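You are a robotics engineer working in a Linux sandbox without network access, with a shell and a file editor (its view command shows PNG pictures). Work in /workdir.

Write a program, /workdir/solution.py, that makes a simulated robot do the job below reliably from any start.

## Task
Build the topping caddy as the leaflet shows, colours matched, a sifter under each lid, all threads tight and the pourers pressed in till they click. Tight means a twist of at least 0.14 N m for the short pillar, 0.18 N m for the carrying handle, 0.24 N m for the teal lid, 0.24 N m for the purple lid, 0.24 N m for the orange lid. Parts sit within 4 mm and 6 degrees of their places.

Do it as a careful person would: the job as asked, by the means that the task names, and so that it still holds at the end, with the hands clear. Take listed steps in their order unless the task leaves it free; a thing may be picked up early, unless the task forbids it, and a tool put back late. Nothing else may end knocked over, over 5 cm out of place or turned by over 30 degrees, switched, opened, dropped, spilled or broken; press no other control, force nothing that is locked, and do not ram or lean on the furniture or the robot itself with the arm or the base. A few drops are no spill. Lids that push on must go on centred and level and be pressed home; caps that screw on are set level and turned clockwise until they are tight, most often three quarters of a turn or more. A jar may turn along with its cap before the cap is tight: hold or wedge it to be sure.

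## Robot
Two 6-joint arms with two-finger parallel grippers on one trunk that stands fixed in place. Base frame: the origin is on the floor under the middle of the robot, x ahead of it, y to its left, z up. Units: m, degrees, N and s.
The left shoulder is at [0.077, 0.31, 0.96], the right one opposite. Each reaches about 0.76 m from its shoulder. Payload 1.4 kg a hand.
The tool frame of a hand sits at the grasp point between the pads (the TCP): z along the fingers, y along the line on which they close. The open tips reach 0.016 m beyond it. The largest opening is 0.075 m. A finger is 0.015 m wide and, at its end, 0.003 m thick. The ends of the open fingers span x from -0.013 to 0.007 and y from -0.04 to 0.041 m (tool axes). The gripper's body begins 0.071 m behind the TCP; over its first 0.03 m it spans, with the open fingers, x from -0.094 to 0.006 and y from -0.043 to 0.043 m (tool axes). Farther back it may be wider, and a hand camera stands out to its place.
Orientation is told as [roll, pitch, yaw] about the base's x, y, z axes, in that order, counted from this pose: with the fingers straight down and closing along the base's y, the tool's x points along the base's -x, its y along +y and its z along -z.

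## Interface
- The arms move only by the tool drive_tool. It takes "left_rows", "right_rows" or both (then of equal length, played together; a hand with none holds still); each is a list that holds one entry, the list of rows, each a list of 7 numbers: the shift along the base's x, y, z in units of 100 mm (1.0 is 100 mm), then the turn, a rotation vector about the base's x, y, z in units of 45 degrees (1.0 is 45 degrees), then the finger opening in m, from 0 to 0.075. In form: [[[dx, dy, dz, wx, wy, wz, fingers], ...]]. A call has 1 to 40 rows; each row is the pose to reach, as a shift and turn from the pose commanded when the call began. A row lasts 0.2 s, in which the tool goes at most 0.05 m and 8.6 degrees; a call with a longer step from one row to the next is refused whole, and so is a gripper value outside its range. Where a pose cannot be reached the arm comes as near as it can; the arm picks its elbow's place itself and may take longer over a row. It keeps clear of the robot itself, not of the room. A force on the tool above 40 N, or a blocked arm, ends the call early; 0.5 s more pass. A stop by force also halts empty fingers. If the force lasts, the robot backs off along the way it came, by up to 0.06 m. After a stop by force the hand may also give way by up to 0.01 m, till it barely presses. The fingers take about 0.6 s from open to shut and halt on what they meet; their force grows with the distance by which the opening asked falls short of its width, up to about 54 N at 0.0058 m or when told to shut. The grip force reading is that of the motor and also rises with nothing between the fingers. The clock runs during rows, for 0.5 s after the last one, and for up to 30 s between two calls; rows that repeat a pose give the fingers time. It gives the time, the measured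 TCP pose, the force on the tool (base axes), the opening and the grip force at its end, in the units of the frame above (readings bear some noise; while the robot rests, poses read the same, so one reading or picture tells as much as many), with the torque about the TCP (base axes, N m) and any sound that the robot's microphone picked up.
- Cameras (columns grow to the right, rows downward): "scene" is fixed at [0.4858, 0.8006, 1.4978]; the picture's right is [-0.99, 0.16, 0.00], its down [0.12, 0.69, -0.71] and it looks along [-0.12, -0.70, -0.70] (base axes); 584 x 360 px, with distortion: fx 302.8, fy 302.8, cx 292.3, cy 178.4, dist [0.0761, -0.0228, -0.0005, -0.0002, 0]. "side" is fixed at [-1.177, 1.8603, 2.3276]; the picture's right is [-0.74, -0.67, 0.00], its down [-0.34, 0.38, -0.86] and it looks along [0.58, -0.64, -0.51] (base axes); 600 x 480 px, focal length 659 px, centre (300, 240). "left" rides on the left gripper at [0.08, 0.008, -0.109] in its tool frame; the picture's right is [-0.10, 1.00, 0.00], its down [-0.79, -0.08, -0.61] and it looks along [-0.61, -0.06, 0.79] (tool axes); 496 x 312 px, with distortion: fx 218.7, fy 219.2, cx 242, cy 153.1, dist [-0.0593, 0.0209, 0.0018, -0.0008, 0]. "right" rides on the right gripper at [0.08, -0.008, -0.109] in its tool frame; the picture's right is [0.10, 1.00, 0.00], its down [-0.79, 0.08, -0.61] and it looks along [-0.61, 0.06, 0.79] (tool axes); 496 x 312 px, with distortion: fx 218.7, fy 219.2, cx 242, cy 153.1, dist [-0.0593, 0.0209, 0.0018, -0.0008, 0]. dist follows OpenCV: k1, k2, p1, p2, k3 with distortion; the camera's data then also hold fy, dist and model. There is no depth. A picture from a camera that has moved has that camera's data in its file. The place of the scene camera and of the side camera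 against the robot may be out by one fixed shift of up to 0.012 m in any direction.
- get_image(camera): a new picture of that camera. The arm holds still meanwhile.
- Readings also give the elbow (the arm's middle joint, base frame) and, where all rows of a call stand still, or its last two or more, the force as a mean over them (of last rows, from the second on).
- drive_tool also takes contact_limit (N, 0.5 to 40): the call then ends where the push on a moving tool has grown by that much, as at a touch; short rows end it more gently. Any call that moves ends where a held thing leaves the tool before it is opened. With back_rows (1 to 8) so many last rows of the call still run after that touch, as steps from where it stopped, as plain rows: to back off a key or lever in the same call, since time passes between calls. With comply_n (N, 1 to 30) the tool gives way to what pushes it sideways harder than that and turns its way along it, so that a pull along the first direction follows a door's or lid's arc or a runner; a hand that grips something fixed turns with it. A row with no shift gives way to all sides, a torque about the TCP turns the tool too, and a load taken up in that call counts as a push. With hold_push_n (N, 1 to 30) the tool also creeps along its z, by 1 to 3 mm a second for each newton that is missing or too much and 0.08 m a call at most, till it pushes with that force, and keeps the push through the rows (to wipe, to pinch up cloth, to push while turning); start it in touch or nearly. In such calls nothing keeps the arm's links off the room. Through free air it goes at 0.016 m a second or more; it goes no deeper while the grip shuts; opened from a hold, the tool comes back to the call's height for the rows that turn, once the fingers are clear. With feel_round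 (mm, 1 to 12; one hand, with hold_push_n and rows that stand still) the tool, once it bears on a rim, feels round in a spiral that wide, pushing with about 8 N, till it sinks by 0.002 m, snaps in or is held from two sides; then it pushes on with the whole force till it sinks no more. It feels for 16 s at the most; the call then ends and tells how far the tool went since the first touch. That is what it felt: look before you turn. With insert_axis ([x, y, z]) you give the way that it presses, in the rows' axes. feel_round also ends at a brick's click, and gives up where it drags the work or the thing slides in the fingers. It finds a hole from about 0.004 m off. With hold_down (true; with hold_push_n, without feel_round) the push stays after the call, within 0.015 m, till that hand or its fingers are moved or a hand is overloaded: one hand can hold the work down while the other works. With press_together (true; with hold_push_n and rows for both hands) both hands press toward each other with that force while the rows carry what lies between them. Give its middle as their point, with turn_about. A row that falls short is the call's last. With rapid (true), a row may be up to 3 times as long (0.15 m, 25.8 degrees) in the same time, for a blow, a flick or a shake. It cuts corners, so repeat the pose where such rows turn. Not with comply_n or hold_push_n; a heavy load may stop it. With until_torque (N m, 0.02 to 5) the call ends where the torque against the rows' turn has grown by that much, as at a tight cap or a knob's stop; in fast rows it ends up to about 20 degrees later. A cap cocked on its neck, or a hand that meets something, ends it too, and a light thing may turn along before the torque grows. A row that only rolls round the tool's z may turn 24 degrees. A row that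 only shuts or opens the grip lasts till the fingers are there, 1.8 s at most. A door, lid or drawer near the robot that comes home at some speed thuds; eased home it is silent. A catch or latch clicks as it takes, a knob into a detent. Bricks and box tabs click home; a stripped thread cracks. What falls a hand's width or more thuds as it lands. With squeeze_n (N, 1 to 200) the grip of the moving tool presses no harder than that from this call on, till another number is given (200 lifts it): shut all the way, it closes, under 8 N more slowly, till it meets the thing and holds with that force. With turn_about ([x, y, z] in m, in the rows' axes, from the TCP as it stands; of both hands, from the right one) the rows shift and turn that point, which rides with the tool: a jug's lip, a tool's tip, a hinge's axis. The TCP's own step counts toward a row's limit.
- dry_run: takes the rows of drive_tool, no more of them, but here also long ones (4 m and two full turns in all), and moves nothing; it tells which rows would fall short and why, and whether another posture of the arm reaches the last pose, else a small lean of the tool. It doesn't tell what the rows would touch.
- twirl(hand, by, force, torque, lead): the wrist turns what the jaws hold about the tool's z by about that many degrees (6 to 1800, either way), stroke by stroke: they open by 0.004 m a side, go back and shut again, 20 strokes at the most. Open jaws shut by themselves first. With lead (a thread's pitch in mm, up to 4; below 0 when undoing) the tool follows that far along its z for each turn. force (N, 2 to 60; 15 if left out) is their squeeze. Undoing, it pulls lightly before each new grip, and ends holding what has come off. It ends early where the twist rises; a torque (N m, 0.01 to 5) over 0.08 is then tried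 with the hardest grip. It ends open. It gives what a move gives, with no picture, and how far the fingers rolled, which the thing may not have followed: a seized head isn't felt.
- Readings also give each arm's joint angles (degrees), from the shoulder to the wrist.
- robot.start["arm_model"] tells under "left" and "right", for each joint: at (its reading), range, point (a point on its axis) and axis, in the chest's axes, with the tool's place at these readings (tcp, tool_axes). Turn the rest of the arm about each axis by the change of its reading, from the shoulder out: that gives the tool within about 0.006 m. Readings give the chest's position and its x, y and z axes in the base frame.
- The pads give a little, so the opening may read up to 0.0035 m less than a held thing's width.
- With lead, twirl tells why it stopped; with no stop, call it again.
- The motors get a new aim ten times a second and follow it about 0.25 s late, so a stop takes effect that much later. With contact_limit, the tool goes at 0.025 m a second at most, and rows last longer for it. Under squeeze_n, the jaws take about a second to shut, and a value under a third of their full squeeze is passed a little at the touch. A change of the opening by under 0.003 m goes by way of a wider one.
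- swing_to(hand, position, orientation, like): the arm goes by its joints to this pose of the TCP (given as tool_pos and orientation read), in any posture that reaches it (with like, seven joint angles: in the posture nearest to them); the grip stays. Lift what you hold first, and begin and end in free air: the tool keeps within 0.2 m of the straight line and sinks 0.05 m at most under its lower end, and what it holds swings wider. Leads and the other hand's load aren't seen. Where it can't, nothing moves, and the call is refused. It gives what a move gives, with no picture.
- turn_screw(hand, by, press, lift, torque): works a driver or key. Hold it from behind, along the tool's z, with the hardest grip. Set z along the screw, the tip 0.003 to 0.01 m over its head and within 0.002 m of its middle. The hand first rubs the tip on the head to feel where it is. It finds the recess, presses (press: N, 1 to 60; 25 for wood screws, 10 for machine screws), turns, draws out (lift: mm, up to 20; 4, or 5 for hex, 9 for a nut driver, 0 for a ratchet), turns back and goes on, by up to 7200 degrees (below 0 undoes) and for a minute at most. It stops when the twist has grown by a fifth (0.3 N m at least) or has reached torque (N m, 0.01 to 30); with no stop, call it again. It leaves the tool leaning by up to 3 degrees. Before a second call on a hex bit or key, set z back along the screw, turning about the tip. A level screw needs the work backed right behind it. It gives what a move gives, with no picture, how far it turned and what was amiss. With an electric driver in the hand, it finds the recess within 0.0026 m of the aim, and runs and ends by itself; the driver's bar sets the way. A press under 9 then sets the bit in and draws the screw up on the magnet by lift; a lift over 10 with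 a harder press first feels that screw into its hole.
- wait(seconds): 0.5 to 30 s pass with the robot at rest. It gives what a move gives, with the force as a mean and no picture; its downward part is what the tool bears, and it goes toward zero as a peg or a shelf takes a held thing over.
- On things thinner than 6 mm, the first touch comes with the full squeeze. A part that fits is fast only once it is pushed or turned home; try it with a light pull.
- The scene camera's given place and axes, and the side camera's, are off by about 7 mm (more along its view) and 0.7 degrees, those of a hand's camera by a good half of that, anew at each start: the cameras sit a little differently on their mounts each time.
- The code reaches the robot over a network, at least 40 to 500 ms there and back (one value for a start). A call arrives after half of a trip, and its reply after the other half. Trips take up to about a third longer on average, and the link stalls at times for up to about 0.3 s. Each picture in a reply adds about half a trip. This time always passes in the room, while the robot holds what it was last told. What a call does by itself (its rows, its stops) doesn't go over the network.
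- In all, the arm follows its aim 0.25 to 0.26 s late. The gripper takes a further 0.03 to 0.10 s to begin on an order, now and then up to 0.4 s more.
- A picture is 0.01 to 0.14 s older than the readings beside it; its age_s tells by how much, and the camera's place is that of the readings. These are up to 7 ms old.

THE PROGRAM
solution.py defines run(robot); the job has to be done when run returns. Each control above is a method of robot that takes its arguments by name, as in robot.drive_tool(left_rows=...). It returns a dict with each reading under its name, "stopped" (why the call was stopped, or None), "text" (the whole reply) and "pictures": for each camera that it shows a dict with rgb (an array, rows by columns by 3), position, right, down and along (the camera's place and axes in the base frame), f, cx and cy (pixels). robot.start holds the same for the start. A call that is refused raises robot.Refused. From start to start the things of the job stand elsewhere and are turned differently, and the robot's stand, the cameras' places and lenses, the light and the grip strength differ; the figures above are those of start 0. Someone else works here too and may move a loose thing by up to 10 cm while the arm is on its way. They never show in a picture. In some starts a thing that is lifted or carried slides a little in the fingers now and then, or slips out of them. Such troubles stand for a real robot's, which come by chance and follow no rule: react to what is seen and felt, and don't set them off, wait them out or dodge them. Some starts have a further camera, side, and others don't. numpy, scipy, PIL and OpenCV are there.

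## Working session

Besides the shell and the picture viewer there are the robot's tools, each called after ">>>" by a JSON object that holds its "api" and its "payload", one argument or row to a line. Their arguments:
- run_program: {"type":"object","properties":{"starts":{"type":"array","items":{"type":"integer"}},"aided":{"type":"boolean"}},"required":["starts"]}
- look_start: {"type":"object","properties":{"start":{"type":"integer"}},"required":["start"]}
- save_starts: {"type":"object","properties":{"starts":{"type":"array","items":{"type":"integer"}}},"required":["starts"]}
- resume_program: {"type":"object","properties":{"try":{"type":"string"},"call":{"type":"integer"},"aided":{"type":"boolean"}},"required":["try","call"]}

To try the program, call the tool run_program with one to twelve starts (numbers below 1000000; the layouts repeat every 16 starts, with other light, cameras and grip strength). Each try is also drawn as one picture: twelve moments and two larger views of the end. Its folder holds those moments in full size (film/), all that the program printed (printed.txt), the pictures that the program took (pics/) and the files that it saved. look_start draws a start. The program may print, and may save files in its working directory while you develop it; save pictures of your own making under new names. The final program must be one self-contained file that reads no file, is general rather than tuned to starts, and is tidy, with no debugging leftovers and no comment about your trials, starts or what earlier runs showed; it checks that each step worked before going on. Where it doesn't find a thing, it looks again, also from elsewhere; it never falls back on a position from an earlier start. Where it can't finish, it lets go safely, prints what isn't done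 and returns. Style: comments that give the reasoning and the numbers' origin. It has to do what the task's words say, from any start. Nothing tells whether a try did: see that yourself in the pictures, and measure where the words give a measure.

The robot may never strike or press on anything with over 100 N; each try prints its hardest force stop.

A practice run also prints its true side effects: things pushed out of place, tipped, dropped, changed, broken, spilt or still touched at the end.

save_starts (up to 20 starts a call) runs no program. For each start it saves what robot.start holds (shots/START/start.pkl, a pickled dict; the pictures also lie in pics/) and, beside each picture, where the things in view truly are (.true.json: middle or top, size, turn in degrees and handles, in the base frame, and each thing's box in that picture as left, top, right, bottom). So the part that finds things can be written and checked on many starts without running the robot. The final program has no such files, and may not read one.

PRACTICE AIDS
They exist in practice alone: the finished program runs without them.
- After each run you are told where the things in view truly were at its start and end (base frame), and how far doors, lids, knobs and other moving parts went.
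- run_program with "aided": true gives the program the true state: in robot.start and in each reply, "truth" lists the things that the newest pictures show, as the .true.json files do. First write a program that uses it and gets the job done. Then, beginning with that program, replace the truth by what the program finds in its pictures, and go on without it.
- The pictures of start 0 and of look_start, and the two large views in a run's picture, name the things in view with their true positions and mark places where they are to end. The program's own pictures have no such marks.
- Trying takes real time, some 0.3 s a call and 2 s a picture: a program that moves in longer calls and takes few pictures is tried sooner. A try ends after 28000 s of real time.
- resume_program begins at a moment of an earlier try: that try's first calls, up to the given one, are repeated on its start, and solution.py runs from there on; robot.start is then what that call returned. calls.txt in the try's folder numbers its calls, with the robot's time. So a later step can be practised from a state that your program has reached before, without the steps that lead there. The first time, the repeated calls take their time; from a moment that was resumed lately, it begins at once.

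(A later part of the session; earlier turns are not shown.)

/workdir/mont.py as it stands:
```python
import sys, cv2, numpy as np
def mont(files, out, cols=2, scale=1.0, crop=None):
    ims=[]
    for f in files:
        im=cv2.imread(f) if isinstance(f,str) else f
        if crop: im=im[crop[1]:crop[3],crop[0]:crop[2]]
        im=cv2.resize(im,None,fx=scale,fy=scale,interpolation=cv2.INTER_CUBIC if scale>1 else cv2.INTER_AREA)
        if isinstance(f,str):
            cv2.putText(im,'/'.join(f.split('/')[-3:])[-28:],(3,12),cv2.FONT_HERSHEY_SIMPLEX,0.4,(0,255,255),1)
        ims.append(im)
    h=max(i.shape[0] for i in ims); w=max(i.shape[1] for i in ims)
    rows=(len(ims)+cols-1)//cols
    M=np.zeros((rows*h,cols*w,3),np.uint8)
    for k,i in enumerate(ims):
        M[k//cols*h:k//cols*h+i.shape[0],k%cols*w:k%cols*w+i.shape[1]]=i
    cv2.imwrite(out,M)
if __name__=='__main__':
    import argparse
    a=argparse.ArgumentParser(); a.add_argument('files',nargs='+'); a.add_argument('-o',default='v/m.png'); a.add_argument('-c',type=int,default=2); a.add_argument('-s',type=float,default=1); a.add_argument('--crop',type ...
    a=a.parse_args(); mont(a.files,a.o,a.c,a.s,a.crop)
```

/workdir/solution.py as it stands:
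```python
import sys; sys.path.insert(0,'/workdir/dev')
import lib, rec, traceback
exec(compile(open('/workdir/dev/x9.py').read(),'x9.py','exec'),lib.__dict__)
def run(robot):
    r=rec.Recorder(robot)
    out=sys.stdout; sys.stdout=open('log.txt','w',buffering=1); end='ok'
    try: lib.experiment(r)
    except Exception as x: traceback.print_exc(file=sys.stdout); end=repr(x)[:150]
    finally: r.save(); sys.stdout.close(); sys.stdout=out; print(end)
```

```bash
cd /workdir; cat src/e_view.py
```

```text
# -------------------------------------------------------------------- vision

# Hue (degrees), its tolerance and the least saturation of each paint, after white balance.
PAINTS = {'yellow': (44.5, 7, 0.50), 'red': (5, 9, 0.50), 'green': (97, 25, 0.30), 'orange': (23, 7, 0.58),
          'purple': (292, 25, 0.28), 'teal': (181, 20, 0.32), 'wood': (30, 7, 0.28), 'rim': (30, 9, 0.28)}
HOLE, DULL = MATERIALS.index('hole'), MATERIALS.index('dull')
# Paint turns grey where it shines, and steel mirrors anything. Where a part is well expected, such
# pixels count this much; in a search they would let too much pass.
GLOSS = 0.6


def ramp(x, zero, one):
    return np.clip((x - zero) / (one - zero), 0, 1)


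def sample(image, uv):
    """Bilinear values of an image at pixel positions of shape (m, n, 2)."""
    pieces = np.array_split(uv.astype(np.float32), uv.shape[1] // 30000 + 1, 1)     # remap's size limit
    return np.hstack([cv2.remap(image, p, None, cv2.INTER_LINEAR, borderMode=cv2.BORDER_REPLICATE) for p in pieces])


class Fit:
    """A model laid on a picture: how it had to be nudged, and how much of its outline agreed."""

    def __init__(self, nudge=None, before=None, after=None, matched=0, shown=0, tint=0.0):
        self.nudge, self.before, self.after, self.matched, self.shown = nudge, before, after, matched, shown
        self.share = matched / max(shown, 1)
        self.tint = tint        # the share that agreed in its colour too

    def surprise(self):
        """The nudge, in standard deviations of what was expected."""
        return np.sqrt(self.nudge @ np.linalg.solve(self.before, self.nudge))


class View:
    """One picture, with the means to fit the parts' outlines to it."""

    def __init__(self, picture, camera, whites):
        self.camera = camera
        self.focal = np.array([picture['f'], picture['fy']])
        self.centre = np.array([picture['cx'], picture['cy']])
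        self.lens = np.array(picture['dist'], float)
        rgb = picture['rgb'].astype(np.float32)
        self.size = np.array(rgb.shape[1::-1])
        # The bright, pale pixels are mostly the white bench. `whites` gathers them over a camera's pictures.
        value = rgb.max(2)
        pale = (rgb.min(2) > 0.7 * value) & (value > np.percentile(value, 75))
        if pale.mean() > 0.05 or not whites:
            whites.append(np.median(rgb[pale], 0))
        self.rgb = rgb / np.median(whites, 0).astype(np.float32)
        self.soft = cv2.GaussianBlur(self.rgb, (0, 0), 1.2)
        self.hsv = cv2.split(cv2.cvtColor(cv2.GaussianBlur(self.rgb, (0, 0), 0.6), cv2.COLOR_RGB2HSV))
        # How much darker a pixel is than what lies round it, where that is so in every direction.
        grey = np.log(cv2.GaussianBlur(self.rgb.mean(2), (0, 0), 1.0) + 0.05)
        self.dip = np.min([cv2.morphologyEx(grey, cv2.MORPH_BLACKHAT, k.astype(np.uint8))
                           for k in (np.ones((1, 11)), np.ones((11, 1)), np.eye(9), np.eye(9)[::-1])], 0)
        self.maps, self.screens = {}, {}

    def before(self, part):
        """All that may hide this part."""
        return [screen for owner, group in self.screens.items() if owner is not part for screen in group]

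    def likeness(self, material):
        """For each pixel, from 0 to 1, how well it could be that material."""
        if material not in self.maps:
            hue, saturation, value = self.hsv
            if material in PAINTS:
                middle, tolerance, least = PAINTS[material]
                like = ramp(np.abs(wrap(hue - middle, 360)), 1.6 * tolerance, 0.7 * tolerance)
                like *= ramp(saturation, least - 0.12, least) * ramp(value, 0.05, 0.12)
                if material == 'wood':
                    like *= ramp(saturation, 0.68, 0.56)
            elif material == 'steel':
                like = ramp(saturation, 0.5, 0.3) * ramp(value, 0.3, 0.45)
            elif material == 'dull':
                like = np.zeros_like(hue)
            elif material == 'hole':
                like = ramp(self.dip, 0.01, 0.08) * ramp(cv2.GaussianBlur(saturation, (0, 0), 2), 0.45, 0.3)
            else:
                like = ramp(saturation, 0.4, 0.25) * ramp(value, 0.62, 0.45)
            self.maps[material] = like.astype(np.float32)
        return self.maps[material]

    def like_at(self, material, uv, gloss=0.0):
        like = np.zeros(uv.shape[:2], np.float32)
        for m in np.unique(material):
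            name, at = MATERIALS[m], uv[material == m]
            shiny = ramp(sample(self.hsv[1], at), 0.5, 0.3) if name in OILS + SPICES else name in ('steel', 'dull')
            like[material == m] = np.maximum(sample(self.likeness(name), at), gloss * shiny)
        return like

    def pixels(self, P):
        """Where points in the room (..., 3) show, and which of them are in the picture."""
        C = self.camera.world()
        Q = (P - C[:3, 3]) @ C[:3, :3]
        xy = Q[..., :2] / np.maximum(Q[..., 2:], 1e-3)
        r2 = np.minimum((xy ** 2).sum(-1, keepdims=True), 4)
        k1, k2, p1, p2, k3 = self.lens
        gain, tangential = 1 + r2 * (k1 + r2 * (k2 + r2 * k3)), np.array([p2, p1])
        uv = self.centre + self.focal * (xy * (gain + 2 * xy @ tangential[:, None]) + tangential * r2)
        return uv, (Q[..., 2] > 0.02) & (r2[..., 0] < 4) & ((uv > 3) & (uv < self.size - 4)).all(-1)

    def project(self, P):
        """As `pixels`, with the derivatives of the pixels by the points in between."""
        uv, inside = self.pixels(P)
        return uv, np.stack([self.pixels(P + 1e-5 * axis)[0] - uv for axis in (X, Y, Z)], 2) / 1e-5, inside

    def rays(self, step):
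        """A grid of pixels and their directions in the room."""
        uv = np.mgrid[2:self.size[0] - 2:step, 2:self.size[1] - 2:step].reshape(2, -1).T.astype(float)
        xy = cv2.undistortPoints((uv - self.centre)[:, None] / self.focal, np.eye(3), self.lens)[:, 0]
        return uv, unit(np.c_[xy, np.ones(len(xy))]) @ self.camera.world()[:3, :3].T

    def edge_score(self, at, normal, material, gloss=0.0):
        """From 0 to 1, how well the pixels `at` (n, m, 2) could be the edge of that material (n)."""
        inner, outer = at - 2 * normal, at + 2 * normal
        contrast = np.linalg.norm(sample(self.soft, inner) - sample(self.soft, outer), axis=2)
        score = contrast / (contrast + 0.15) * self.like_at(material, inner, gloss)
        if (material == HOLE).any():
            score[material == HOLE] = 3 * sample(self.likeness('hole'), at[material == HOLE])
        return score * ((at > 0) & (at < self.size)).all(2)

    def guesses(self, shape, tilt, floor, free, screens):
        """Rough poses, best first, that a part with this tilt could have. `free` tells where there is room for it."""
        eye = self.camera.world()[:3, 3]
        uv, rays = self.rays(5 if shape.radius > 0.1 else 1 if shape is SIFTER else 2)
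        height = floor + shape.anchor * np.cos(tilt) + shape.radius * np.sin(tilt)
        P = eye + rays * (height - eye[2]) / np.minimum(rays[:, 2:], -0.2)
        like = self.likeness(shape.material)
        if shape.material == 'steel':       # as pale as the bench, but not as even
            like = like * (cv2.blur(np.abs(cv2.Laplacian(self.soft[..., 1], -1)), (9, 9)) > 0.004)
        near = np.linalg.norm(P - eye, axis=1) < 0.25 + 5 * shape.size       # farther off it is too small to be sure of
        keep = near & (rays[:, 2] < -0.3) & (sample(like if shape is SIFTER else cv2.blur(like, (5, 5)), uv[None])[0] > 0.4)
        keep[keep] = free(P[keep]) & ~hidden(screens, eye, P[keep])
        P = P[keep]
        if not len(P):
            return []
        if tilt:        # from one stance to the next, its far end moves by 6 mm
            step = 6 * MM / max(shape.anchor, shape.height - shape.anchor) / np.sin(tilt)
            stances = [tilted(yaw, tilt) for yaw in np.arange(0, 2 * np.pi, step)]
        else:
            stances = [rot(Z * yaw) for yaw in (np.arange(0, shape.symmetry, 7.5 * DEG) if shape.probes else [0])]
        judge = self.probe_scores if shape.probes else self.outline_scores
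        scores = np.array([judge(shape, P - R[:, 2] * shape.anchor, R) for R in stances])
        score, found = scores.max(0), []
        while len(found) < 4 and score.max() > (0.55 if shape.probes else 0.2):
            i = np.argmax(score)
            R = stances[np.argmax(scores[:, i])]
            found.append(pose(P[i] - R[:, 2] * shape.anchor, R))
            score[np.linalg.norm(P - P[i], axis=1) < min(0.8 * shape.radius, 0.03)] = 0
        return found

    def probe_scores(self, shape, P, R):
        """Scores each place, for a part with the axes R, by the colours at its probes."""
        uv, inside = self.pixels(P + np.array([R @ point for point, _, _ in shape.probes])[:, None])
        agree = [1 - np.abs(wanted - sample(self.likeness(material), at[None])[0]) for at, (_, material, wanted) in zip(uv, shape.probes)]
        return (inside * agree).mean(0)

    def outline_scores(self, shape, P, R):
        """Scores each place, for a part with the axes R, by its outline. That hardly changes within 6 cm."""
        score, cells = np.zeros(len(P)), np.round(P[:, :2] / 0.06) @ [1, 1j]
        for cell in np.unique(cells):
            i = cells == cell
            edges = shape.edges((self.camera.world()[:3, 3] - P[i].mean(0)) @ R)
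            keep = np.flatnonzero(edges[3] != DULL)
            points, _, outward, material = (a[keep[::len(keep) // 36 + 1]] for a in edges)
            if len(points):
                at, beyond = (self.pixels(P[i] + (Q @ R.T)[:, None])[0] for Q in (points, points + 1e-3 * outward))
                score[i] = self.edge_score(at, unit(beyond - at), material).mean(0)
        return score

    def reversed(self, shape, T, screens):
        """An open shaker's outline is much the same end for end, but its label and thread are in the upper half.
        True if, at the pose T, it is clearly the lower half that varies more along the axis."""
        eye = self.camera.world()[:3, 3]
        facing = np.arctan2(*apply(inverse(T), eye)[1::-1])
        a, z = np.meshgrid(facing + np.linspace(-45, 45, 13) * DEG, np.linspace(0.04, 0.96, 61) * shape.height, indexing='ij')
        P = apply(T, np.stack([shape.radius * np.cos(a), shape.radius * np.sin(a), z], -1))
        uv, shown = self.pixels(P)
        shown &= ~hidden(screens, eye, P.reshape(-1, 3)).reshape(shown.shape)
        steps = np.abs(np.diff(sample(self.rgb, uv), axis=1)).sum(2) * (shown[:, 1:] & shown[:, :-1] & shown[:, :0:-1] & shown[:, -2::-1])
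        self.ratio = steps[:, :30].sum() / (steps[:, 30:].sum() + 1e-9), shown.mean()  # DEV
        return shown.mean() > 0.7 and steps[:, :30].sum() > 1.3 * steps[:, 30:].sum()

    def outline(self, edges, T, screens, gloss=0.0):
        """The visible edge samples of a model at pose T: pixels, normals, motion per nudge, materials."""
        P, tangent, outward, material = edges(apply(inverse(T), self.camera.world()[:3, 3]))
        P = apply(T, P)
        uv, slope, keep = self.project(P)
        keep &= (material != DULL) | (gloss > 0)
        keep[keep] = ~hidden(screens, self.camera.world()[:3, 3], P[keep])
        along = np.einsum('nij,nj->ni', slope, tangent @ T[:3, :3].T)
        # Samples that crowd closer than 2.5 pixels would only repeat each other.
        density = np.minimum(1, np.linalg.norm(along, axis=1) * EDGE_STEP / 2.5)
        keep &= np.diff(np.floor(np.cumsum(density)), prepend=0) > 0
        P, uv, slope, along, outward = P[keep], uv[keep], slope[keep], unit(along[keep]), outward[keep]
        normal = along[:, ::-1] * [1, -1]
        normal *= np.sign(np.einsum('ni,nij,nj->n', normal, slope, outward @ T[:3, :3].T))[:, None]
        motion = np.concatenate([slope, np.cross((P - T[:3, 3])[:, None], slope)], 2)
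        self.points = apply(inverse(T), P), tangent[keep]  # DEV
        return uv, normal, motion, material[keep]

    def search(self, outline, cov, gloss):
        """The likeliest nudge within `cov`, by random trials that close in on the best so far."""
        pick = slice(None, None, len(outline[0]) // 120 + 1)
        uv, normal, motion, material = (a[pick] for a in outline)
        root = np.linalg.cholesky(cov)
        random = np.random.default_rng(0)
        best = np.zeros(6)
        for count, width in ((1500, 1.3), (400, 0.6), (300, 0.35), (200, 0.2), (200, 0.1)):
            trials = best + width * random.normal(size=(count, 6)) * (np.arange(count) > 0)[:, None]
            at = uv[:, None] + np.einsum('nij,mj->nmi', motion @ root, trials)
            score = self.edge_score(at, normal[:, None], material, gloss).mean(0)
            best = trials[np.argmax(score - 0.002 * (trials ** 2).sum(1))]
        return root @ best

    def edge_offsets(self, outline, reach, gloss=0.0):
        """For each sample, how far along its normal the picture's edge lies, and how clear that is."""
        uv, normal, _, material = outline
        s = np.arange(-reach - 2.5, reach + 2.6, 0.5)
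        at = uv[:, None] + s[:, None] * normal[:, None]
        along = normal[:, None, ::-1] * [1, -1]
        colours = sum(sample(self.rgb, at + k * along) for k in (-0.8, 0, 0.8)) / 3
        step = np.linalg.norm(colours[:, 4:] - colours[:, :-4], axis=2)[:, 2:-2]
        like, dots = self.like_at(material, at[:, 1:-9], gloss), material == HOLE
        if dots.any():      # for these it is the darkest place that counts
            dark = -cv2.GaussianBlur(colours[dots].mean(2), (0, 0), 2, sigmaY=0.01)[:, 4:-4]
            step[dots], like[dots] = 0.3 + dark - dark.min(1, keepdims=True), sample(self.likeness('hole'), at[dots, 5:-5])
        before, here, after = step[:, :-2], step[:, 1:-1], step[:, 2:]
        s = s[5:-5]
        clear = (here >= before) & (here > after) & (here > 0.035)
        clear = clear * here / (here + 0.12) * like
        i, k = np.arange(len(uv)), np.argmax(clear * np.exp(-0.5 * (1.3 * s / reach) ** 2), 1)
        peak = 0.5 * (before - after)[i, k] / np.minimum((before - 2 * here + after)[i, k], -1e-6)
        return s[k] + 0.5 * np.clip(peak, -1, 1), clear[i, k]

    def bias(self, T, size):
        """Shading and rounded corners bias any one view. An outline is off by a quarter pixel, and the model
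        by 0.3 mm; the distance, which follows from the size in the picture, suffers most (6 mm for a lid)."""
        ray = T[:3, 3] - self.camera.world()[:3, 3]
        across = 0.001 * length(ray)
        scale = (0.3 * MM + across) / size * (1 + (40 * MM / size) ** 2)
        cov = np.diag(np.square([across] * 3 + [scale / 2] * 3))
        cov[:3, :3] += np.outer(ray, ray) * scale ** 2
        return cov

    def fit(self, edges, size, T, cov, screens, gloss=0.0):
        """Lays a model on the picture. T is where it is expected, `cov` how far that may be off."""
        cov = cov + self.bias(T, size)
        outline = self.outline(edges, T, screens, gloss)
        if len(outline[0]) < 10:
            return Fit()
        across = np.einsum('ni,nij->nj', outline[1], outline[2])
        wide = np.sqrt(((across @ cov) * across).sum(1).mean()) > 1.2       # pixels
        starts = [self.search(outline, cov, gloss)] if wide else []
        if gloss or not wide:
            starts.append(np.zeros(6))
        fits = [self.refine(edges, T, cov, screens, gloss, start) for start in starts]
        return max(fits, key=lambda fit: fit.share - min(0.015 * fit.surprise() ** 2, 0.12) if fit.shown else -1)

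    def refine(self, edges, T, cov, screens, gloss, start):
        """Draws the model, nudged by `start`, to the nearest edges in the picture."""
        d = np.r_[start, 0]     # the nudge, and a swelling of the whole outline in pixels
        prior = np.linalg.inv(np.pad(cov, (0, 1)) + np.diag([0] * 6 + [0.15 ** 2]))
        for reach in (4, 2.5, 2):
            uv, normal, motion, material = outline = self.outline(edges, nudged(T, d), screens, gloss)
            if len(uv) < 10:
                return Fit()
            offset, clear = self.edge_offsets(outline, reach, gloss)
            dots = (material == HOLE) & ((material == HOLE).sum() >= 16)
            # A sifter's dots are sure, while its outline comes and goes. An edge is good to 0.3 pixels.
            trust = np.where(dots == dots.any(), clear, 0.3 * clear) / 0.3 ** 2
            A = np.c_[np.einsum('ni,nij->nj', normal, motion), np.ones(len(uv))]
            target = offset + A[:, :6] @ d[:6]
            for scale in (reach / 2, reach / 3, reach / 4, reach / 4):
                weight = trust / (1 + ((target - A @ d) / scale) ** 2) ** 2
                information = prior + (A.T * weight) @ A
                d = np.linalg.solve(information, (A.T * weight) @ target)
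        matched = (np.abs(target - A @ d) < 1) & (clear > 0.12)
        tinted = matched & (dots | (self.like_at(material, (uv - 4 * normal)[:, None])[:, 0] > 0.3))
        if dots.any() and (not gloss or matched[dots].mean() > matched.mean()):
            matched, tinted = matched[dots], tinted[dots]
        return Fit(d[:6], cov, np.linalg.inv(information)[:6, :6], int(matched.sum()), len(matched), tinted.mean())


def hidden(screens, eye, P):
    """Which points lie behind one of the screens: (solid, inverse pose, centre, size, margin)."""
    out = np.zeros(len(P), bool)
    ray = P - eye
    for solid, back, centre, size, margin in screens:
        t = np.clip(ray @ (centre - eye) / (ray ** 2).sum(1), 0, 1)
        near = ~out & (((eye + t[:, None] * ray - centre) ** 2).sum(1) < (size + margin) ** 2)
        if near.any():
            out[near] = solid.hides(apply(back, eye), apply(back, P[near]), margin)
    return out
```

```bash
cd /workdir; grep -hE "not where it was|TROUBLE" runs/0[1-3]*/log.txt | sed 's/^\[[0-9]*\] //' | sort | uniq -c | sort -rn | head -40; cat runs/0[3]*/printed.txt | grep -iE "moved|someone|else" | head; cat dev/dv.py | head -120
```

```text
     12 TROUBLE not found: purple shaker
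      9 TROUBLE not found: yellow cruet
      8 TROUBLE the teal shaker slipped out of the fingers
      8 TROUBLE the purple shaker slipped out of the fingers
      8 TROUBLE the base did not follow the hand
      7 TROUBLE the orange shaker slipped out of the fingers
      5 the purple lid is not where it was; trying again
      5 TROUBLE the yellow cruet slipped out of the fingers
      5 TROUBLE the sifter 3 does not go in
      5 TROUBLE the purple lid is not where it was
      4 the caddy is not where it was; trying again
      4 TROUBLE the teal lid does not go in
      4 TROUBLE the red cruet slipped out of the fingers
      4 TROUBLE the pillar slipped out of the fingers
      4 TROUBLE the caddy is not where it was
      3 the teal shaker is not where it was; trying again
      3 TROUBLE the teal shaker is not where it was
      3 TROUBLE the sifter 2 does not go in
      3 TROUBLE the plate slipped out of the fingers
      3 TROUBLE the pillar does not go in
      3 TROUBLE the green cruet slipped out of the fingers
      3 TROUBLE out of the left arm's reach
      3 TROUBLE not found: orange shaker
      3 TROUBLE neither arm can get at the yellow cruet
      2 the sifter 2 is not where it was; trying again
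      2 the sifter 1 is not where it was; trying again
      2 the plate is not where it was; trying again
      2 TROUBLE the teal shaker has slid in the fingers
      2 TROUBLE the sifter 2 is not where it was
      2 TROUBLE the sifter 1 is not where it was
      2 TROUBLE the plate is not where it was
      2 TROUBLE the plate does not sit right
      2 TROUBLE the pillar came loose
      2 TROUBLE the handle slipped out of the fingers
      2 TROUBLE neither arm can take the orange lid to its place
      2 TROUBLE neither arm can get at the green cruet
      1 the teal lid is not where it was; trying again
      1 the sifter 3 is not where it was; trying again
      1 the purple shaker is not where it was; trying again
      1 the pillar is not where it was; trying again
# helpers for experiments
import os,glob,time
U=np.repeat([MM,DEG],3)
def ckpt(b,name):
    r=b.robot; n=b.__dict__.pop('note',None); b.robot=None
    t=[x[2]['time_s'] for x in r.log if 'time_s' in x[2]]
    pickle.dump(b,open(f'ck_{name}.pkl','wb')); b.robot=r
    if n: b.note=n
    print(f'## checkpoint {name} call {len(r.log)} t={t[-1] if t else 0}')
def last(b): return [x[2] for x in b.robot.log[-30:] if 'time_s' in x[2]][-1]
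def show(*Ss):
    for i,l in enumerate(LEANS): print('%3.0f'%(l/DEG),*[''.join('.' if v<=0 else str(min(9,int(v*10))) for v in S[i]) for S in Ss])
def tr(b,p):
    if isinstance(p,str): t=[t for t in b.robot.latest if t['name']==p]; t=t[0] if t else None
    elif not isinstance(p,Part): return ''
    else: c=compare(p,getattr(b.robot,'latest',[])); t=c and c[1]
    return '%s %s %s'%((np.array(t['centre'])*1e3).round().astype(int),t['yaw'],t['tilt']) if t else '?'
def watch(b):
    """saves an overlay for each look"""
    os.makedirs('ov',exist_ok=True); old=b.note
    def note(what,*a):
        old(what,*a)
        if what=='look':
            pic=b.robot.log[-1][2]['pictures'][a[0].camera.parent.side]
            cv2.imwrite('ov/%03d.jpg'%len(b.robot.log),drawall(b,a[0],pic))
    b.note=note
def nm(p): return p.name.replace(' ','_')
def err(b,p,ref=None):
    """belief minus truth of p relative to ref, mm"""
    L=getattr(b.robot,'latest',[]); c=compare(p,L); d=ref and compare(ref,L)
    if not c: return '?'
    return str((c[0]-(d[0] if d else 0)).round().astype(int)).replace('  ',' ')+'t%s'%c[1]['tilt']
def load_ck(run,name):
    b=pickle.load(open(glob.glob(f'/workdir/runs/{run}*/ck_{name}.pkl')[0],'rb')); b.__class__=Job
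    b.base.shape,b.plate.shape,b.pillar.shape,b.handle.shape,b.rack.shape=BASE,PLATE,PILLAR,HANDLE,RACK
    for s in b.sifters: s.shape=SIFTER
    for d,f in ((b.cruets,cruet_shape),(b.pourers,pourer_shape),(b.shakers,shaker_shape),(b.lids,lid_shape)):
        for c in d: d[c].shape=(closed_shaker_shape if d[c].shape.kind=='closed shaker' else f)(c)
    return b
def restore(r,run,name):
    b=load_ck(run,name); b.robot=r
    for a in b.arms: a.read(r.start)
    logged(b); return b
def logged(b):
    cur=b.__dict__.get('cur',{}); t0=time.time()
    def P(*a): print('[%d]'%len(b.robot.log),*a)
    def note(what,*a):
        if what=='score': P('score',a[0].name,'%.2f'%a[1])
        if what=='plan':
            cur['p']=a[0]; h=a[1]; P('plan',a[0].name,h.arm.side,'h %.0f lean %.0f head %.0f'%(h.grip.height/MM,h.lean/DEG,h.heading/DEG),'tilt %.0f'%(tilt_of(a[0].world())/DEG))
        if what=='measure' and a[2].shown and (a[1] is cur.get('p') or a[1].carrier() or a[1] is b.base or a[2].shown>14 and a[2].surprise()>=5):
            f=a[2]; P('   see',a[0].camera.parent.side[0],a[1].name,'%d/%d'%(f.matched,f.shown),'s %.1f'%f.surprise(),(f.nudge/U).round(1))
        if what=='guess' and a[1].fallen and a[2].share>.6: P('   guess',a[1].name,'%d/%d'%(a[2].matched,a[2].shown),'tilt %.0f'%(tilt_of(nudged(a[3],a[2].nudge))/DEG),apply(a[3],a[1].shape.centre))
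        if what=='snag': P('   SNAG',a[1].name,'%.1f'%(a[3]/MM),'err',err(b,a[1],a[2].parent),'F',last(b)[a[0].side+'_wrist_force'])
        if what=='unsettle': f=a[1]; P('   UNSETTLE',a[0].name,'%d/%d'%(f.matched,f.shown),'s %.1f'%f.surprise(),(f.nudge/U).round(1))
        if what=='slid': P('   SLID',a[0].name,'%.2f %.2f'%(a[1].share,a[2].share),(a[2].nudge/U).round(1))
        if what=='round': P('   ROUND',a[1].name,'%.1f'%a[2],a[3].round(2))
        if what=='twist': print('     twist',a[2],'%.1f'%(heading_of(a[0].world())/DEG),tr(b,a[1]),tr(b,a[1].parent),tr(b,b.base) if a[1] is b.handle else '')
        if what=='stroke': P('   stroke %.0f'%(heading_of(a[0].world())/DEG),last(b)[a[0].side+'_ft_torque'][2],last(b)[a[0].side+'_wrist_force'],'STOP' if last(b)['stopped'] else '',tr(b,a[1]),tr(b,a[1].parent))
        if what=='doubt': print('    doubt %.2f at %.0f'%(a[0]/MM,a[1]/DEG))
        if what=='lowered': P('   lowered' if a[3]<a[2].rest+a[2].slack or not a[2].parent else '   BLOCKED',a[1].shape.kind,'%.1f'%((a[3]-max(a[2].rest,0))/MM),(a[2].offset(a[1])/MM).round(1),'err',err(b,a[1],a[2].parent),'F',last(b)[a[0].side+'_wrist_force'])
        if what=='press': P('   press',a[3],b.snaps,(a[2].offset(a[1])/MM).round(1))
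        if what=='meeting': P('   meeting %.2f'%a[0],a[1].foot,'%.0f %.0f'%(a[1].heading/DEG,a[1].facing/DEG))
        if what=='drive' and a[1]['stopped'] and 'torque' not in a[1]['stopped']: P('   STOPPED',a[1]['stopped'])
        if what=='drive':
            h=[l for l in a[1]['text'].split('\n') if l.startswith('heard')]
            if h: P('   ',h)
        if what=='trouble': P('TROUBLE',a[0]); b.checkpoint('trouble%d'%len(b.robot.log))
        if what=='done':
            p=a[0].part; P('DONE' if a[0].seat else 'CHECKED',p.name,p.seat and (p.seat.offset(p)/MM).round(1),'t%.1f'%(tilt_of(p.local)/DEG),tr(b,p),tr(b,p.parent),tr(b,b.base),'wall %.0f cpu %.0f'%(time.time()-t0,time.process_time()))
            if a[0].seat: b.checkpoint('done%d'%len(b.finished))
    b.note=note; watch(b)
    def checkpoint(name,*extra):
        b.extra=extra; del b.checkpoint; ckpt(b,name if name[:4] in('done','trou','surv') else '%s_%s'%(nm(cur['p']),name)); b.checkpoint=checkpoint
    b.checkpoint=checkpoint; b.cur=cur
def whole(r,b=None):
    if b is None: b=Job(r); logged(b)
    g=dict(globals()); g['Job']=lambda r:b
    type(run)(run.__code__,g)(r)
    if b.pending(): raise RuntimeError('stopped at step %d'%b.pending()[0][0])
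```

```bash
cd /workdir; grep -E "caddy is not where" runs/0*/log.txt runs/0*/printed.txt | cut -c1-140; ls runs/044_start95 runs/044_start95/ov | tr '\n' ' ' | cut -c1-1500; cat dev/lib.py | head -70; cat dev/mk.py
```

```text
runs/036_start44/log.txt:the caddy is not where it was; trying again
runs/036_start44/log.txt:[165] TROUBLE the caddy is not where it was
runs/036_start44/log.txt:the caddy is not where it was; trying again
runs/036_start44/log.txt:[296] TROUBLE the caddy is not where it was
runs/036_start45/log.txt:the caddy is not where it was; trying again
runs/036_start45/log.txt:[242] TROUBLE the caddy is not where it was
runs/036_start50/log.txt:the caddy is not where it was; trying again
runs/036_start50/log.txt:[252] TROUBLE the caddy is not where it was
runs/044_start95/log.txt:the caddy is not where it was; trying again
runs/044_start95/log.txt:[327] TROUBLE the caddy is not where it was
runs/044_start95: calls.txt ck_done16.pkl ck_done17.pkl ck_handle_in.pkl ck_pillar_in.pkl ck_plate_in.pkl ck_survey.pkl ck_trouble173.pkl ck_trouble214.pkl ck_trouble327.pkl ck_trouble479.pkl ck_trouble636.pkl ck_trouble793.pkl film film.png log.pkl log.txt ov pics printed.txt solution.py  runs/044_start95/ov: 004.jpg 006.jpg 008.jpg 010.jpg 012.jpg 014.jpg 017.jpg 019.jpg 021.jpg 023.jpg 025.jpg 027.jpg 029.jpg 031.jpg 033.jpg 036.jpg 043.jpg 045.jpg 121.jpg 124.jpg 130.jpg 140.jpg 143.jpg 152.jpg 164.jpg 167.jpg 179.jpg 181.jpg 183.jpg 185.jpg 187.jpg 189.jpg 191.jpg 194.jpg 203.jpg 214.jpg 219.jpg 221.jpg 223.jpg 225.jpg 227.jpg 229.jpg 231.jpg 235.jpg 243.jpg 245.jpg 327.jpg 330.jpg 332.jpg 334.jpg 336.jpg 339.jpg 341.jpg 343.jpg 345.jpg 347.jpg 350.jpg 352.jpg 354.jpg 356.jpg 358.jpg 360.jpg 362.jpg 365.jpg 368.jpg 370.jpg 372.jpg 374.jpg 376.jpg 379.jpg 381.jpg 383.jpg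 385.jpg 387.jpg 389.jpg 391.jpg 394.jpg 397.jpg 399.jpg 401.jpg 403.jpg 405.jpg 408.jpg 410.jpg 412.jpg 414.jpg 416.jpg 418.jpg 420.jpg 423.jpg 426.jpg 428.jpg 430.jpg 432.jpg 434.jpg 437.jpg 439.jpg 441.jpg 443.jpg 445.jpg 447.jpg 449.jpg 452.jpg 455.jpg 457.jpg 459.jpg 461.jpg 463.jpg 466.jpg 468.jpg 470.jpg 472.jpg 474.jpg 476.jpg 478.jpg 487.jpg 489.jpg 491.jpg 493.jpg 496.jpg 498.jpg 500.jpg 502.jpg 504.jpg 507.jpg 509.jpg 511.jpg 513.jpg 515.jpg 517.jpg 519.jpg 522.jpg 525.jpg 527.jpg 529.jpg 531.jpg 533.jpg 536.jpg 538.jpg 540.jpg 542.jpg 544.jpg 546.jpg 548.jpg 551.jpg 554.jpg 556.jpg 558.jpg 560.
import glob,sys,pickle
for _f in sorted(glob.glob('/workdir/src/*.py')): exec(compile(open(_f).read(),_f,'exec'))
np.set_printoptions(suppress=True,linewidth=220,precision=3)
def overlay(pic,items,scale=2,crop=None,flip=True):
    im=cv2.resize(pic['rgb'][...,::-1],None,fx=scale,fy=scale,interpolation=cv2.INTER_CUBIC)
    for uv,col in items:
        for q in uv:
            if np.abs(q).max()<2000: cv2.circle(im,tuple((((q+.5)*scale-.5)*16).astype(int).tolist()),16,col,-1,cv2.LINE_AA,4)
    if crop: im=im[crop[1]*scale:crop[3]*scale,crop[0]*scale:crop[2]*scale]
    return cv2.rotate(im,cv2.ROTATE_180) if flip else im
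sys.path.insert(0,'/workdir')
from mont import mont
def truth_of(start):
    import json
    out=[]
    for f in sorted(glob.glob(f'/workdir/shots/{start%16}/pics/*.true.json')):
        for t in json.load(open(f))['things']:
            if not any(t['name']==o['name'] and np.allclose(t['centre'],o['centre'],atol=.003) for o in out): out.append(t)
    return out
TN={'base':'caddy base','plate':'guard plate','pillar':'short pillar','handle':'carrying handle'}
def compare(p,truth):
    n=TN.get(p.name,'sifter insert' if 'sifter' in p.name else p.name)
    c=[t for t in truth if t['name']==n]
    if not c: return None
    t=min(c,key=lambda t:length(np.array(t['centre'])-p.middle()))
    return (p.middle()-t['centre'])*1e3,t
def drawall(b,view,pic,scale=2,crop=None):
    items=[]
    for p in b.things():
        if p is b.rack: continue
        o=view.outline(p.shape.edges,p.world(),[s for k,g in b.screens(view.camera.parent).items() if k is not p for s in g])
        items.append((o[0],(0,255,0)))
    return overlay(pic,items,scale,crop)
def loadrun(run):
    f=glob.glob(f'/workdir/runs/{run}*/log.pkl')[0]
    return pickle.load(open(f,'rb'))
def alltruth(st,log):
    out=[]
    for r in [st]+[x[2] for x in log]:
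        for t in r.get('truth') or []:
            if not any(t['name']==o['name'] and np.allclose(t['centre'],o['centre'],atol=.003) for o in out): out.append(t)
    return out
class Fake:
    def get_image(s,camera): return s.next
def relook(run,note):
    st,log=loadrun(run); r=Fake(); r.start=st; b=Bench(r); b.note=lambda *a:note(b,*a)
    for i,(n,k,rep) in enumerate(log):
        if 'left_tool_pos' in rep:
            for a in b.arms: a.read(rep)
        if n=='get_image':
            r.next=rep; b.i=i; b.pic=rep['pictures'][k['camera']]; b.look(b.left if k['camera']=='left' else b.right)
    return b,alltruth(st,log)
exec(compile(open('/workdir/dev/dv.py').read(),'dv.py','exec'))
# usage: mk.py experiment.py   -> solution.py runs dev/<experiment> on top of src
import sys
open('/workdir/solution.py','w').write(f'''import sys; sys.path.insert(0,'/workdir/dev')
import lib, rec, traceback
exec(compile(open('/workdir/dev/{sys.argv[1]}').read(),'{sys.argv[1]}','exec'),lib.__dict__)
def run(robot):
    r=rec.Recorder(robot)
    out=sys.stdout; sys.stdout=open('log.txt','w',buffering=1); end='ok'
    try: lib.experiment(r)
    except Exception as x: traceback.print_exc(file=sys.stdout); end=repr(x)[:150]
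    finally: r.save(); sys.stdout.close(); sys.stdout=out; print(end)
''')
```

```bash
cd /workdir; grep -nE "DROP|TROUBLE|FATAL|guess|plan|DONE" runs/044_start93/log.txt | cut -c1-150 | awk 'NR<=400' | tail -75
```

```text
45:[131] plan plate left h 17 lean 22 head -54 tilt 0
55:[156] DONE plate [ 0.2 -0.1  0. ] t0.2 [433  59 801] -95.0 0 [434  60 757] -95.0 0 [434  60 757] -95.0 0 wall 316 cpu 16
58:[156] plan handle right h 117 lean 38 head -32 tilt 0
60:[165] DROP handle handle from [ 0.543 -0.319  0.772] -> [ 538 -370  765] 163.0 101
62:[165] TROUBLE the handle slipped out of the fingers
74:[182]    guess handle 31/49 tilt 92 [ 0.547 -0.337  0.762]
75:[182]    guess handle 42/51 tilt 91 [ 0.551 -0.369  0.756]
76:[182]    guess handle 43/51 tilt 91 [ 0.551 -0.384  0.756]
79:[185] plan handle right h 65 lean 75 head -90 tilt 92
83:[188]    guess handle 132/146 tilt 96 [ 0.545 -0.368  0.756]
89:[206] plan handle right h 117 lean 68 head -1 tilt 89
119:[290] DONE handle [-0. -0. -0.] t0.1 [432  60 879] 8.0 0 [432  60 801] -95.0 0 [432  60 757] -95.0 0 wall 670 cpu 64
122:[290] plan red cruet right h 127 lean 60 head -54 tilt 0
124:[298] DROP red cruet cruet from [ 0.685 -0.317  0.767] -> [ 648 -231  764] -154.0 90
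126:[298] TROUBLE the red cruet slipped out of the fingers
129:[304]    guess red cruet 7/11 tilt 16 [0.498 0.038 0.852]
130:[304]    guess red cruet 8/13 tilt 17 [0.509 0.055 0.852]
138:[312]    guess red cruet 13/20 tilt 29 [0.479 0.052 0.827]
140:[315]    guess red cruet 95/97 tilt 91 [ 0.653 -0.23   0.763]
141:[315]    guess red cruet 96/98 tilt 91 [ 0.666 -0.227  0.763]
144:[318] plan red cruet right h 127 lean 105 head 98 tilt 90
150:[338] plan red cruet right h 127 lean 75 head -10 tilt 90
159:[363] DONE red cruet [-0.3 -0.2  0.1] t0.3 [484  57 819] -154.0 0 [432  60 757] -95.0 0 [432  60 757] -95.0 0 wall 873 cpu 146
162:[363] plan green cruet right h 127 lean 68 head -45 tilt 0
172:[392] DONE green cruet [-1.3  0.2  0. ] t0.2 [490 135 819] -59.0 0 [432  60 757] -95.0 0 [432  60 757] -95.0 0 wall 962 cpu 160
175:[392] plan yellow cruet right h 82 lean 45 head 21 tilt 0
177:[401] DROP yellow cruet cruet from [ 0.673 -0.069  0.767] -> [ 638 -115  808] -43.0 34
179:[401] TROUBLE the yellow cruet has slid in the fingers
195:[427]    guess yellow cruet 73/74 tilt 90 [ 0.745 -0.202  0.763]
196:[427]    guess yellow cruet 69/74 tilt 90 [ 0.756 -0.205  0.763]
200:[430] TROUBLE neither arm can get at the yellow cruet
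206:[436] TROUBLE neither arm can get at the yellow cruet
211:[442] FATAL neither arm can get at the yellow cruet [('yellow cruet', '[ 738 -205  763] 173.0 90')]
214:[442] plan purple shaker left h 68 lean 60 head -49 tilt 0
222:[464] DONE purple shaker [0.7 0.8 0.2] t0.2 [382  63 796] -62.0 0 [432  60 757] -95.0 0 [432  60 757] -95.0 0 wall 1626 cpu 415
225:[464] plan orange shaker left h 68 lean 60 head 22 tilt 0
227:[472] DROP orange shaker shaker from [0.429 0.299 0.769] -> [480 249 764] -131.0 90
229:[472] TROUBLE the orange shaker slipped out of the fingers
242:[488]    guess orange shaker 39/56 tilt 90 [0.484 0.25  0.763]
243:[488]    guess orange shaker 48/59 tilt 91 [0.488 0.244 0.763]
244:[488]    guess orange shaker 48/59 tilt 93 [0.496 0.246 0.763]
248:[492] plan orange shaker left h 18 lean 90 head -56 tilt 91
252:[498] TROUBLE no safe way for the left arm
262:[517]    guess orange shaker 32/40 tilt 90 [0.487 0.253 0.763]
266:[522]    guess orange shaker 69/84 tilt 35 [ 0.427 -0.107  0.79 ]
270:[524]    guess orange shaker 96/122 tilt 30 [ 0.43  -0.111  0.79 ]
271:[524]    guess orange shaker 96/122 tilt 30 [ 0.436 -0.117  0.79 ]
273:[527]    guess orange shaker 81/90 tilt 39 [ 0.438 -0.119  0.79 ]
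274:[527]    guess orange shaker 80/90 tilt 39 [ 0.431 -0.114  0.79 ]
277:[529]    guess orange shaker 95/120 tilt 30 [ 0.437 -0.118  0.79 ]
278:[529]    guess orange shaker 95/120 tilt 30 [ 0.45  -0.123  0.79 ]
280:[532]    guess orange shaker 33/46 tilt 92 [0.49  0.253 0.763]
281:[532]    guess orange shaker 30/44 tilt 87 [0.484 0.256 0.763]
282:[532]    guess orange shaker 31/42 tilt 83 [0.486 0.245 0.763]
285:[535] plan orange shaker left h 18 lean 90 head -48 tilt 93
290:[545] TROUBLE the orange shaker slipped out of the fingers
303:[561]    guess orange shaker 30/41 tilt 88 [0.394 0.308 0.763]
304:[561]    guess orange shaker 43/68 tilt 99 [0.436 0.284 0.763]
307:[563]    guess orange shaker 52/83 tilt 98 [0.436 0.284 0.763]
308:[563]    guess orange shaker 50/83 tilt 91 [0.409 0.289 0.778]
311:[569]    guess orange shaker 44/59 tilt 88 [0.422 0.285 0.763]
312:[569]    guess orange shaker 56/65 tilt 91 [0.427 0.281 0.763]
316:[572] plan orange shaker left h 18 lean 75 head -35 tilt 91
325:[589] plan orange shaker left h 68 lean 68 head 2 tilt 91
334:[612]    guess orange shaker 37/60 tilt 19 [ 0.375 -0.021  0.805]
335:[612]    guess orange shaker 41/57 tilt 10 [ 0.377 -0.02   0.805]
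336:[612]    guess orange shaker 44/72 tilt 24 [ 0.377 -0.016  0.805]
337:[612]    guess orange shaker 41/56 tilt 9 [ 0.376 -0.015  0.805]
338:[612]    guess orange shaker 38/56 tilt 8 [ 0.374 -0.014  0.805]
339:[612]    guess orange shaker 49/56 tilt 1 [ 0.372 -0.015  0.805]
340:[612]    guess orange shaker 49/62 tilt 17 [ 0.371 -0.016  0.805]
341:[612]    guess orange shaker 39/61 tilt 14 [ 0.37  -0.018  0.805]
343:[612] DONE orange shaker [-0.   1.2  0.3] t0.6 [376 -14 796] -84.0 0 [432  60 757] -95.0 0 [432  60 757] -95.0 0 wall 2184 cpu 579
346:[612] plan teal shaker left h 68 lean 60 head -27 tilt 0
356:[635] DONE teal shaker [-0.1  0.7  0.1] t0.1 [386 141 796] -73.0 0 [432  60 757] -95.0 0 [432  60 757] -95.0 0 wall 2226 cpu 583
```

```bash
cd /workdir; grep -vE "stroke|twist|doubt" runs/044_start92/log.txt | cut -c1-170 | awk '/DROP/{c++} c>=3' | head -120
```

```text
[455] DROP yellow cruet cruet from [ 0.675 -0.116  0.766] -> [615 -88 764] -110.0 90
the yellow cruet slipped out of the fingers; trying again
[455] TROUBLE the yellow cruet slipped out of the fingers
## checkpoint trouble455 call 455 t=1124.2
[461]    see l base 147/155 s 0.7 [ 0.2  0.1  0.  -0.1 -0.1 -0. ]
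[461]    guess yellow cruet 9/13 tilt 26 [ 0.459 -0.062  0.827]
[461]    guess yellow cruet 14/20 tilt 20 [ 0.451 -0.048  0.827]
[461]    see l yellow cruet 0/26 s 0.0 [0. 0. 0. 0. 0. 0.]
[463]    see r base 45/51 s 0.6 [ 0.3  0.3 -0.1  0.1 -0.  -0.1]
[463]    see r yellow cruet 0/60 s 0.0 [-0.  0. -0. -0. -0. -0.]
[465]    see r base 54/63 s 1.2 [ 0.9  0.3 -1.  -0.  -0.1  0. ]
[465]    see r yellow cruet 0/52 s 0.0 [0. 0. 0. 0. 0. 0.]
[467]    see r base 70/80 s 1.1 [ 0.5 -0.   0.6  0.2 -0.1 -0.1]
[467]    see r yellow cruet 3/48 s 2.7 [-0.4 -4.2 -0.8  4.4  0.1  0.2]
[469]    see r base 40/44 s 0.3 [-0.1 -0.1 -0.2 -0.   0.  -0. ]
[469]    see r yellow cruet 8/56 s 4.8 [ 0.1 -7.8 -3.6 44.9  6.9 -2.3]
[472]    guess yellow cruet 72/73 tilt 90 [ 0.611 -0.091  0.763]
[472]    guess yellow cruet 51/82 tilt 91 [ 0.645 -0.103  0.763]
[474]    see r base 46/51 s 1.6 [ 0.8  1.8 -0.6  0.1 -0.1 -0. ]
[474]    see r yellow cruet 94/96 s 1.8 [-1.2 -0.5 -1.1 -0.1 -0.2 -0.4]
[475] score yellow cruet 0.27
[475] plan yellow cruet right h 127 lean -68 head -28 tilt 90
[477]    see r yellow cruet 78/87 s 1.8 [-1.5  1.5  0.8  0.2  0.5  0.7]
[483]    see r base 71/95 s 1.6 [-0.1  1.7 -0.   0.2 -0.1  0. ]
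[483]    see r yellow cruet 27/30 s 1.0 [ 0.2 -1.9  0.1 -0.3  0.  -0. ]
[494]    lowered cruet 1.2 [-0.6  0.2  1.2] err [ 0 -1 0]t0 F [-2.8, 0.0, 0.7]
## checkpoint yellow_cruet_in call 494 t=1237.0
[498]    see r base 59/73 s 0.6 [-0.5  0.1 -0.2 -0.  -0.1 -0. ]
[498]    guess yellow cruet 32/53 tilt 18 [ 0.457 -0.07   0.853]
[498]    guess yellow cruet 45/74 tilt 16 [ 0.465 -0.062  0.827]
[498]    guess yellow cruet 32/52 tilt 6 [ 0.469 -0.043  0.827]
[498]    guess yellow cruet 39/49 tilt 2 [ 0.464 -0.04   0.827]
[498]    guess yellow cruet 30/45 tilt 12 [ 0.458 -0.04   0.827]
[498]    guess yellow cruet 31/45 tilt 11 [ 0.453 -0.043  0.827]
[498]    guess yellow cruet 40/57 tilt 13 [ 0.442 -0.056  0.852]
[498]    see r yellow cruet 37/48 s 1.1 [ 0.5 -1.3  1.3  0.2 -0.2  0. ]
[498] DONE yellow cruet [ 0.6  0.5 -0. ] t0.2 [468 -48 819] -178.0 0 [435  40 757] -103.0 0 [435  40 757] -103.0 0 wall 1532 cpu 303
## checkpoint done22 call 498 t=1240.8
[498] score purple shaker 0.80
[498] plan purple shaker left h 68 lean 60 head -53 tilt 0
[501]    see l purple shaker 65/71 s 2.2 [ 0.7  1.   0.2  0.1 -0.4 -0.7]
[507]    see l purple shaker 80/109 s 1.2 [-0.3  0.5  0.2  0.5 -0.3 -1. ]
[516]    lowered shaker 0.3 [1.2 1.7 0.3] err [ 0 1 -1]t1 F [-1.7, 1.3, 4.4]
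## checkpoint purple_shaker_in call 516 t=1279.0
[520]    see l base 70/119 s 0.9 [ 0.1 -0.8  0.   0.1  0.   0.2]
[520]    see l purple shaker 46/55 s 2.4 [-0.8 -1.5  0.6 -0.5  0.5 -0. ]
[520] DONE purple shaker [1.7 0.  0.2] t0.3 [386  50 796] -57.0 0 [435  40 757] -103.0 0 [435  40 757] -103.0 0 wall 1572 cpu 308
## checkpoint done23 call 520 t=1282.8
[520] score orange shaker 0.81
[520] plan orange shaker right h 68 lean 60 head 27 tilt 0
[523]    see r orange shaker 76/83 s 1.1 [-1.2 -0.6  0.4 -0.   0.2  0.2]
[532]    see r base 22/22 s 1.2 [-0.4  0.6  0.7  0.1 -0.  -0.1]
[532]    see r orange shaker 76/109 s 1.7 [-1.3 -1.6  1.7 -0.6  0.9 -4.1]
[543]    lowered shaker 0.9 [-1.5  0.7  0.9] err [1 1 0]t1 F [-0.2, 0.2, 1.7]
## checkpoint orange_shaker_in call 543 t=1328.1
[547]    see r base 82/88 s 1.0 [-0.1  1.3  0.2  0.1  0.   0.2]
[547]    see r orange shaker 52/64 s 1.4 [-1.4 -0.5  1.  -0.4  0.5 -0. ]
[547] DONE orange shaker [-0.5 -0.4  0.1] t0.3 [367 -23 796] -47.0 0 [435  40 757] -103.0 0 [435  40 757] -103.0 0 wall 1625 cpu 313
## checkpoint done24 call 547 t=1332.0
[547] score teal shaker 0.80
[547] plan teal shaker left h 68 lean 60 head -64 tilt 0
[550]    see l base 48/57 s 1.2 [-0.5 -1.8  0.2  0.1  0.1  0.1]
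[550]    see l teal shaker 67/74 s 3.1 [-0.2  1.5 -0.4  0.1 -0.5 -2.9]
[557]    see l base 10/13 s 0.3 [ 0.1  0.2  0.1  0.  -0.   0. ]
[557]    see l teal shaker 84/108 s 1.4 [-0.5  0.3  0.1  0.8  1.2 -3.7]
[564]    BLOCKED shaker 9.5 [0.2 1.2 9.5] err [ 0 0 -1]t4 F [-4.3, 1.9, 3.6]
[567]    lowered shaker 1.6 [-0.  -0.1  1.6] err [ 0 0 -1]t3 F [-3.0, 2.2, 4.5]
## checkpoint teal_shaker_in call 567 t=1374.0
[571]    see l base 51/64 s 0.8 [ 0.6  0.3 -0.2  0.   0.1  0. ]
[571]    see l teal shaker 45/52 s 1.1 [-1.1  0.2  0.8  0.1  0.5  0. ]
[571] DONE teal shaker [0.4 0.1 0.1] t0.2 [404 127 796] -41.0 0 [435  40 757] -103.0 0 [435  40 757] -103.0 0 wall 1688 cpu 316
## checkpoint done25 call 571 t=1377.8
[571] CHECKED orange shaker [-0.3 -0.6 -0.1] t0.2 [367 -23 796] -47.0 0 [435  40 757] -103.0 0 [435  40 757] -103.0 0 wall 1688 cpu 316
[571] CHECKED purple shaker [2.  1.  0.4] t0.3 [386  50 796] -57.0 0 [435  40 757] -103.0 0 [435  40 757] -103.0 0 wall 1688 cpu 316
[571] CHECKED teal shaker [0.4 0.1 0.1] t0.2 [404 127 796] -41.0 0 [435  40 757] -103.0 0 [435  40 757] -103.0 0 wall 1688 cpu 316
[571] CHECKED yellow cruet [-0.2  0.3 -0.1] t0.2 [468 -48 819] -178.0 0 [435  40 757] -103.0 0 [435  40 757] -103.0 0 wall 1688 cpu 316
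[571] CHECKED red cruet [-0.7  0.1  0.1] t0.1 [486  28 819] 11.0 0 [435  40 757] -103.0 0 [435  40 757] -103.0 0 wall 1688 cpu 316
```

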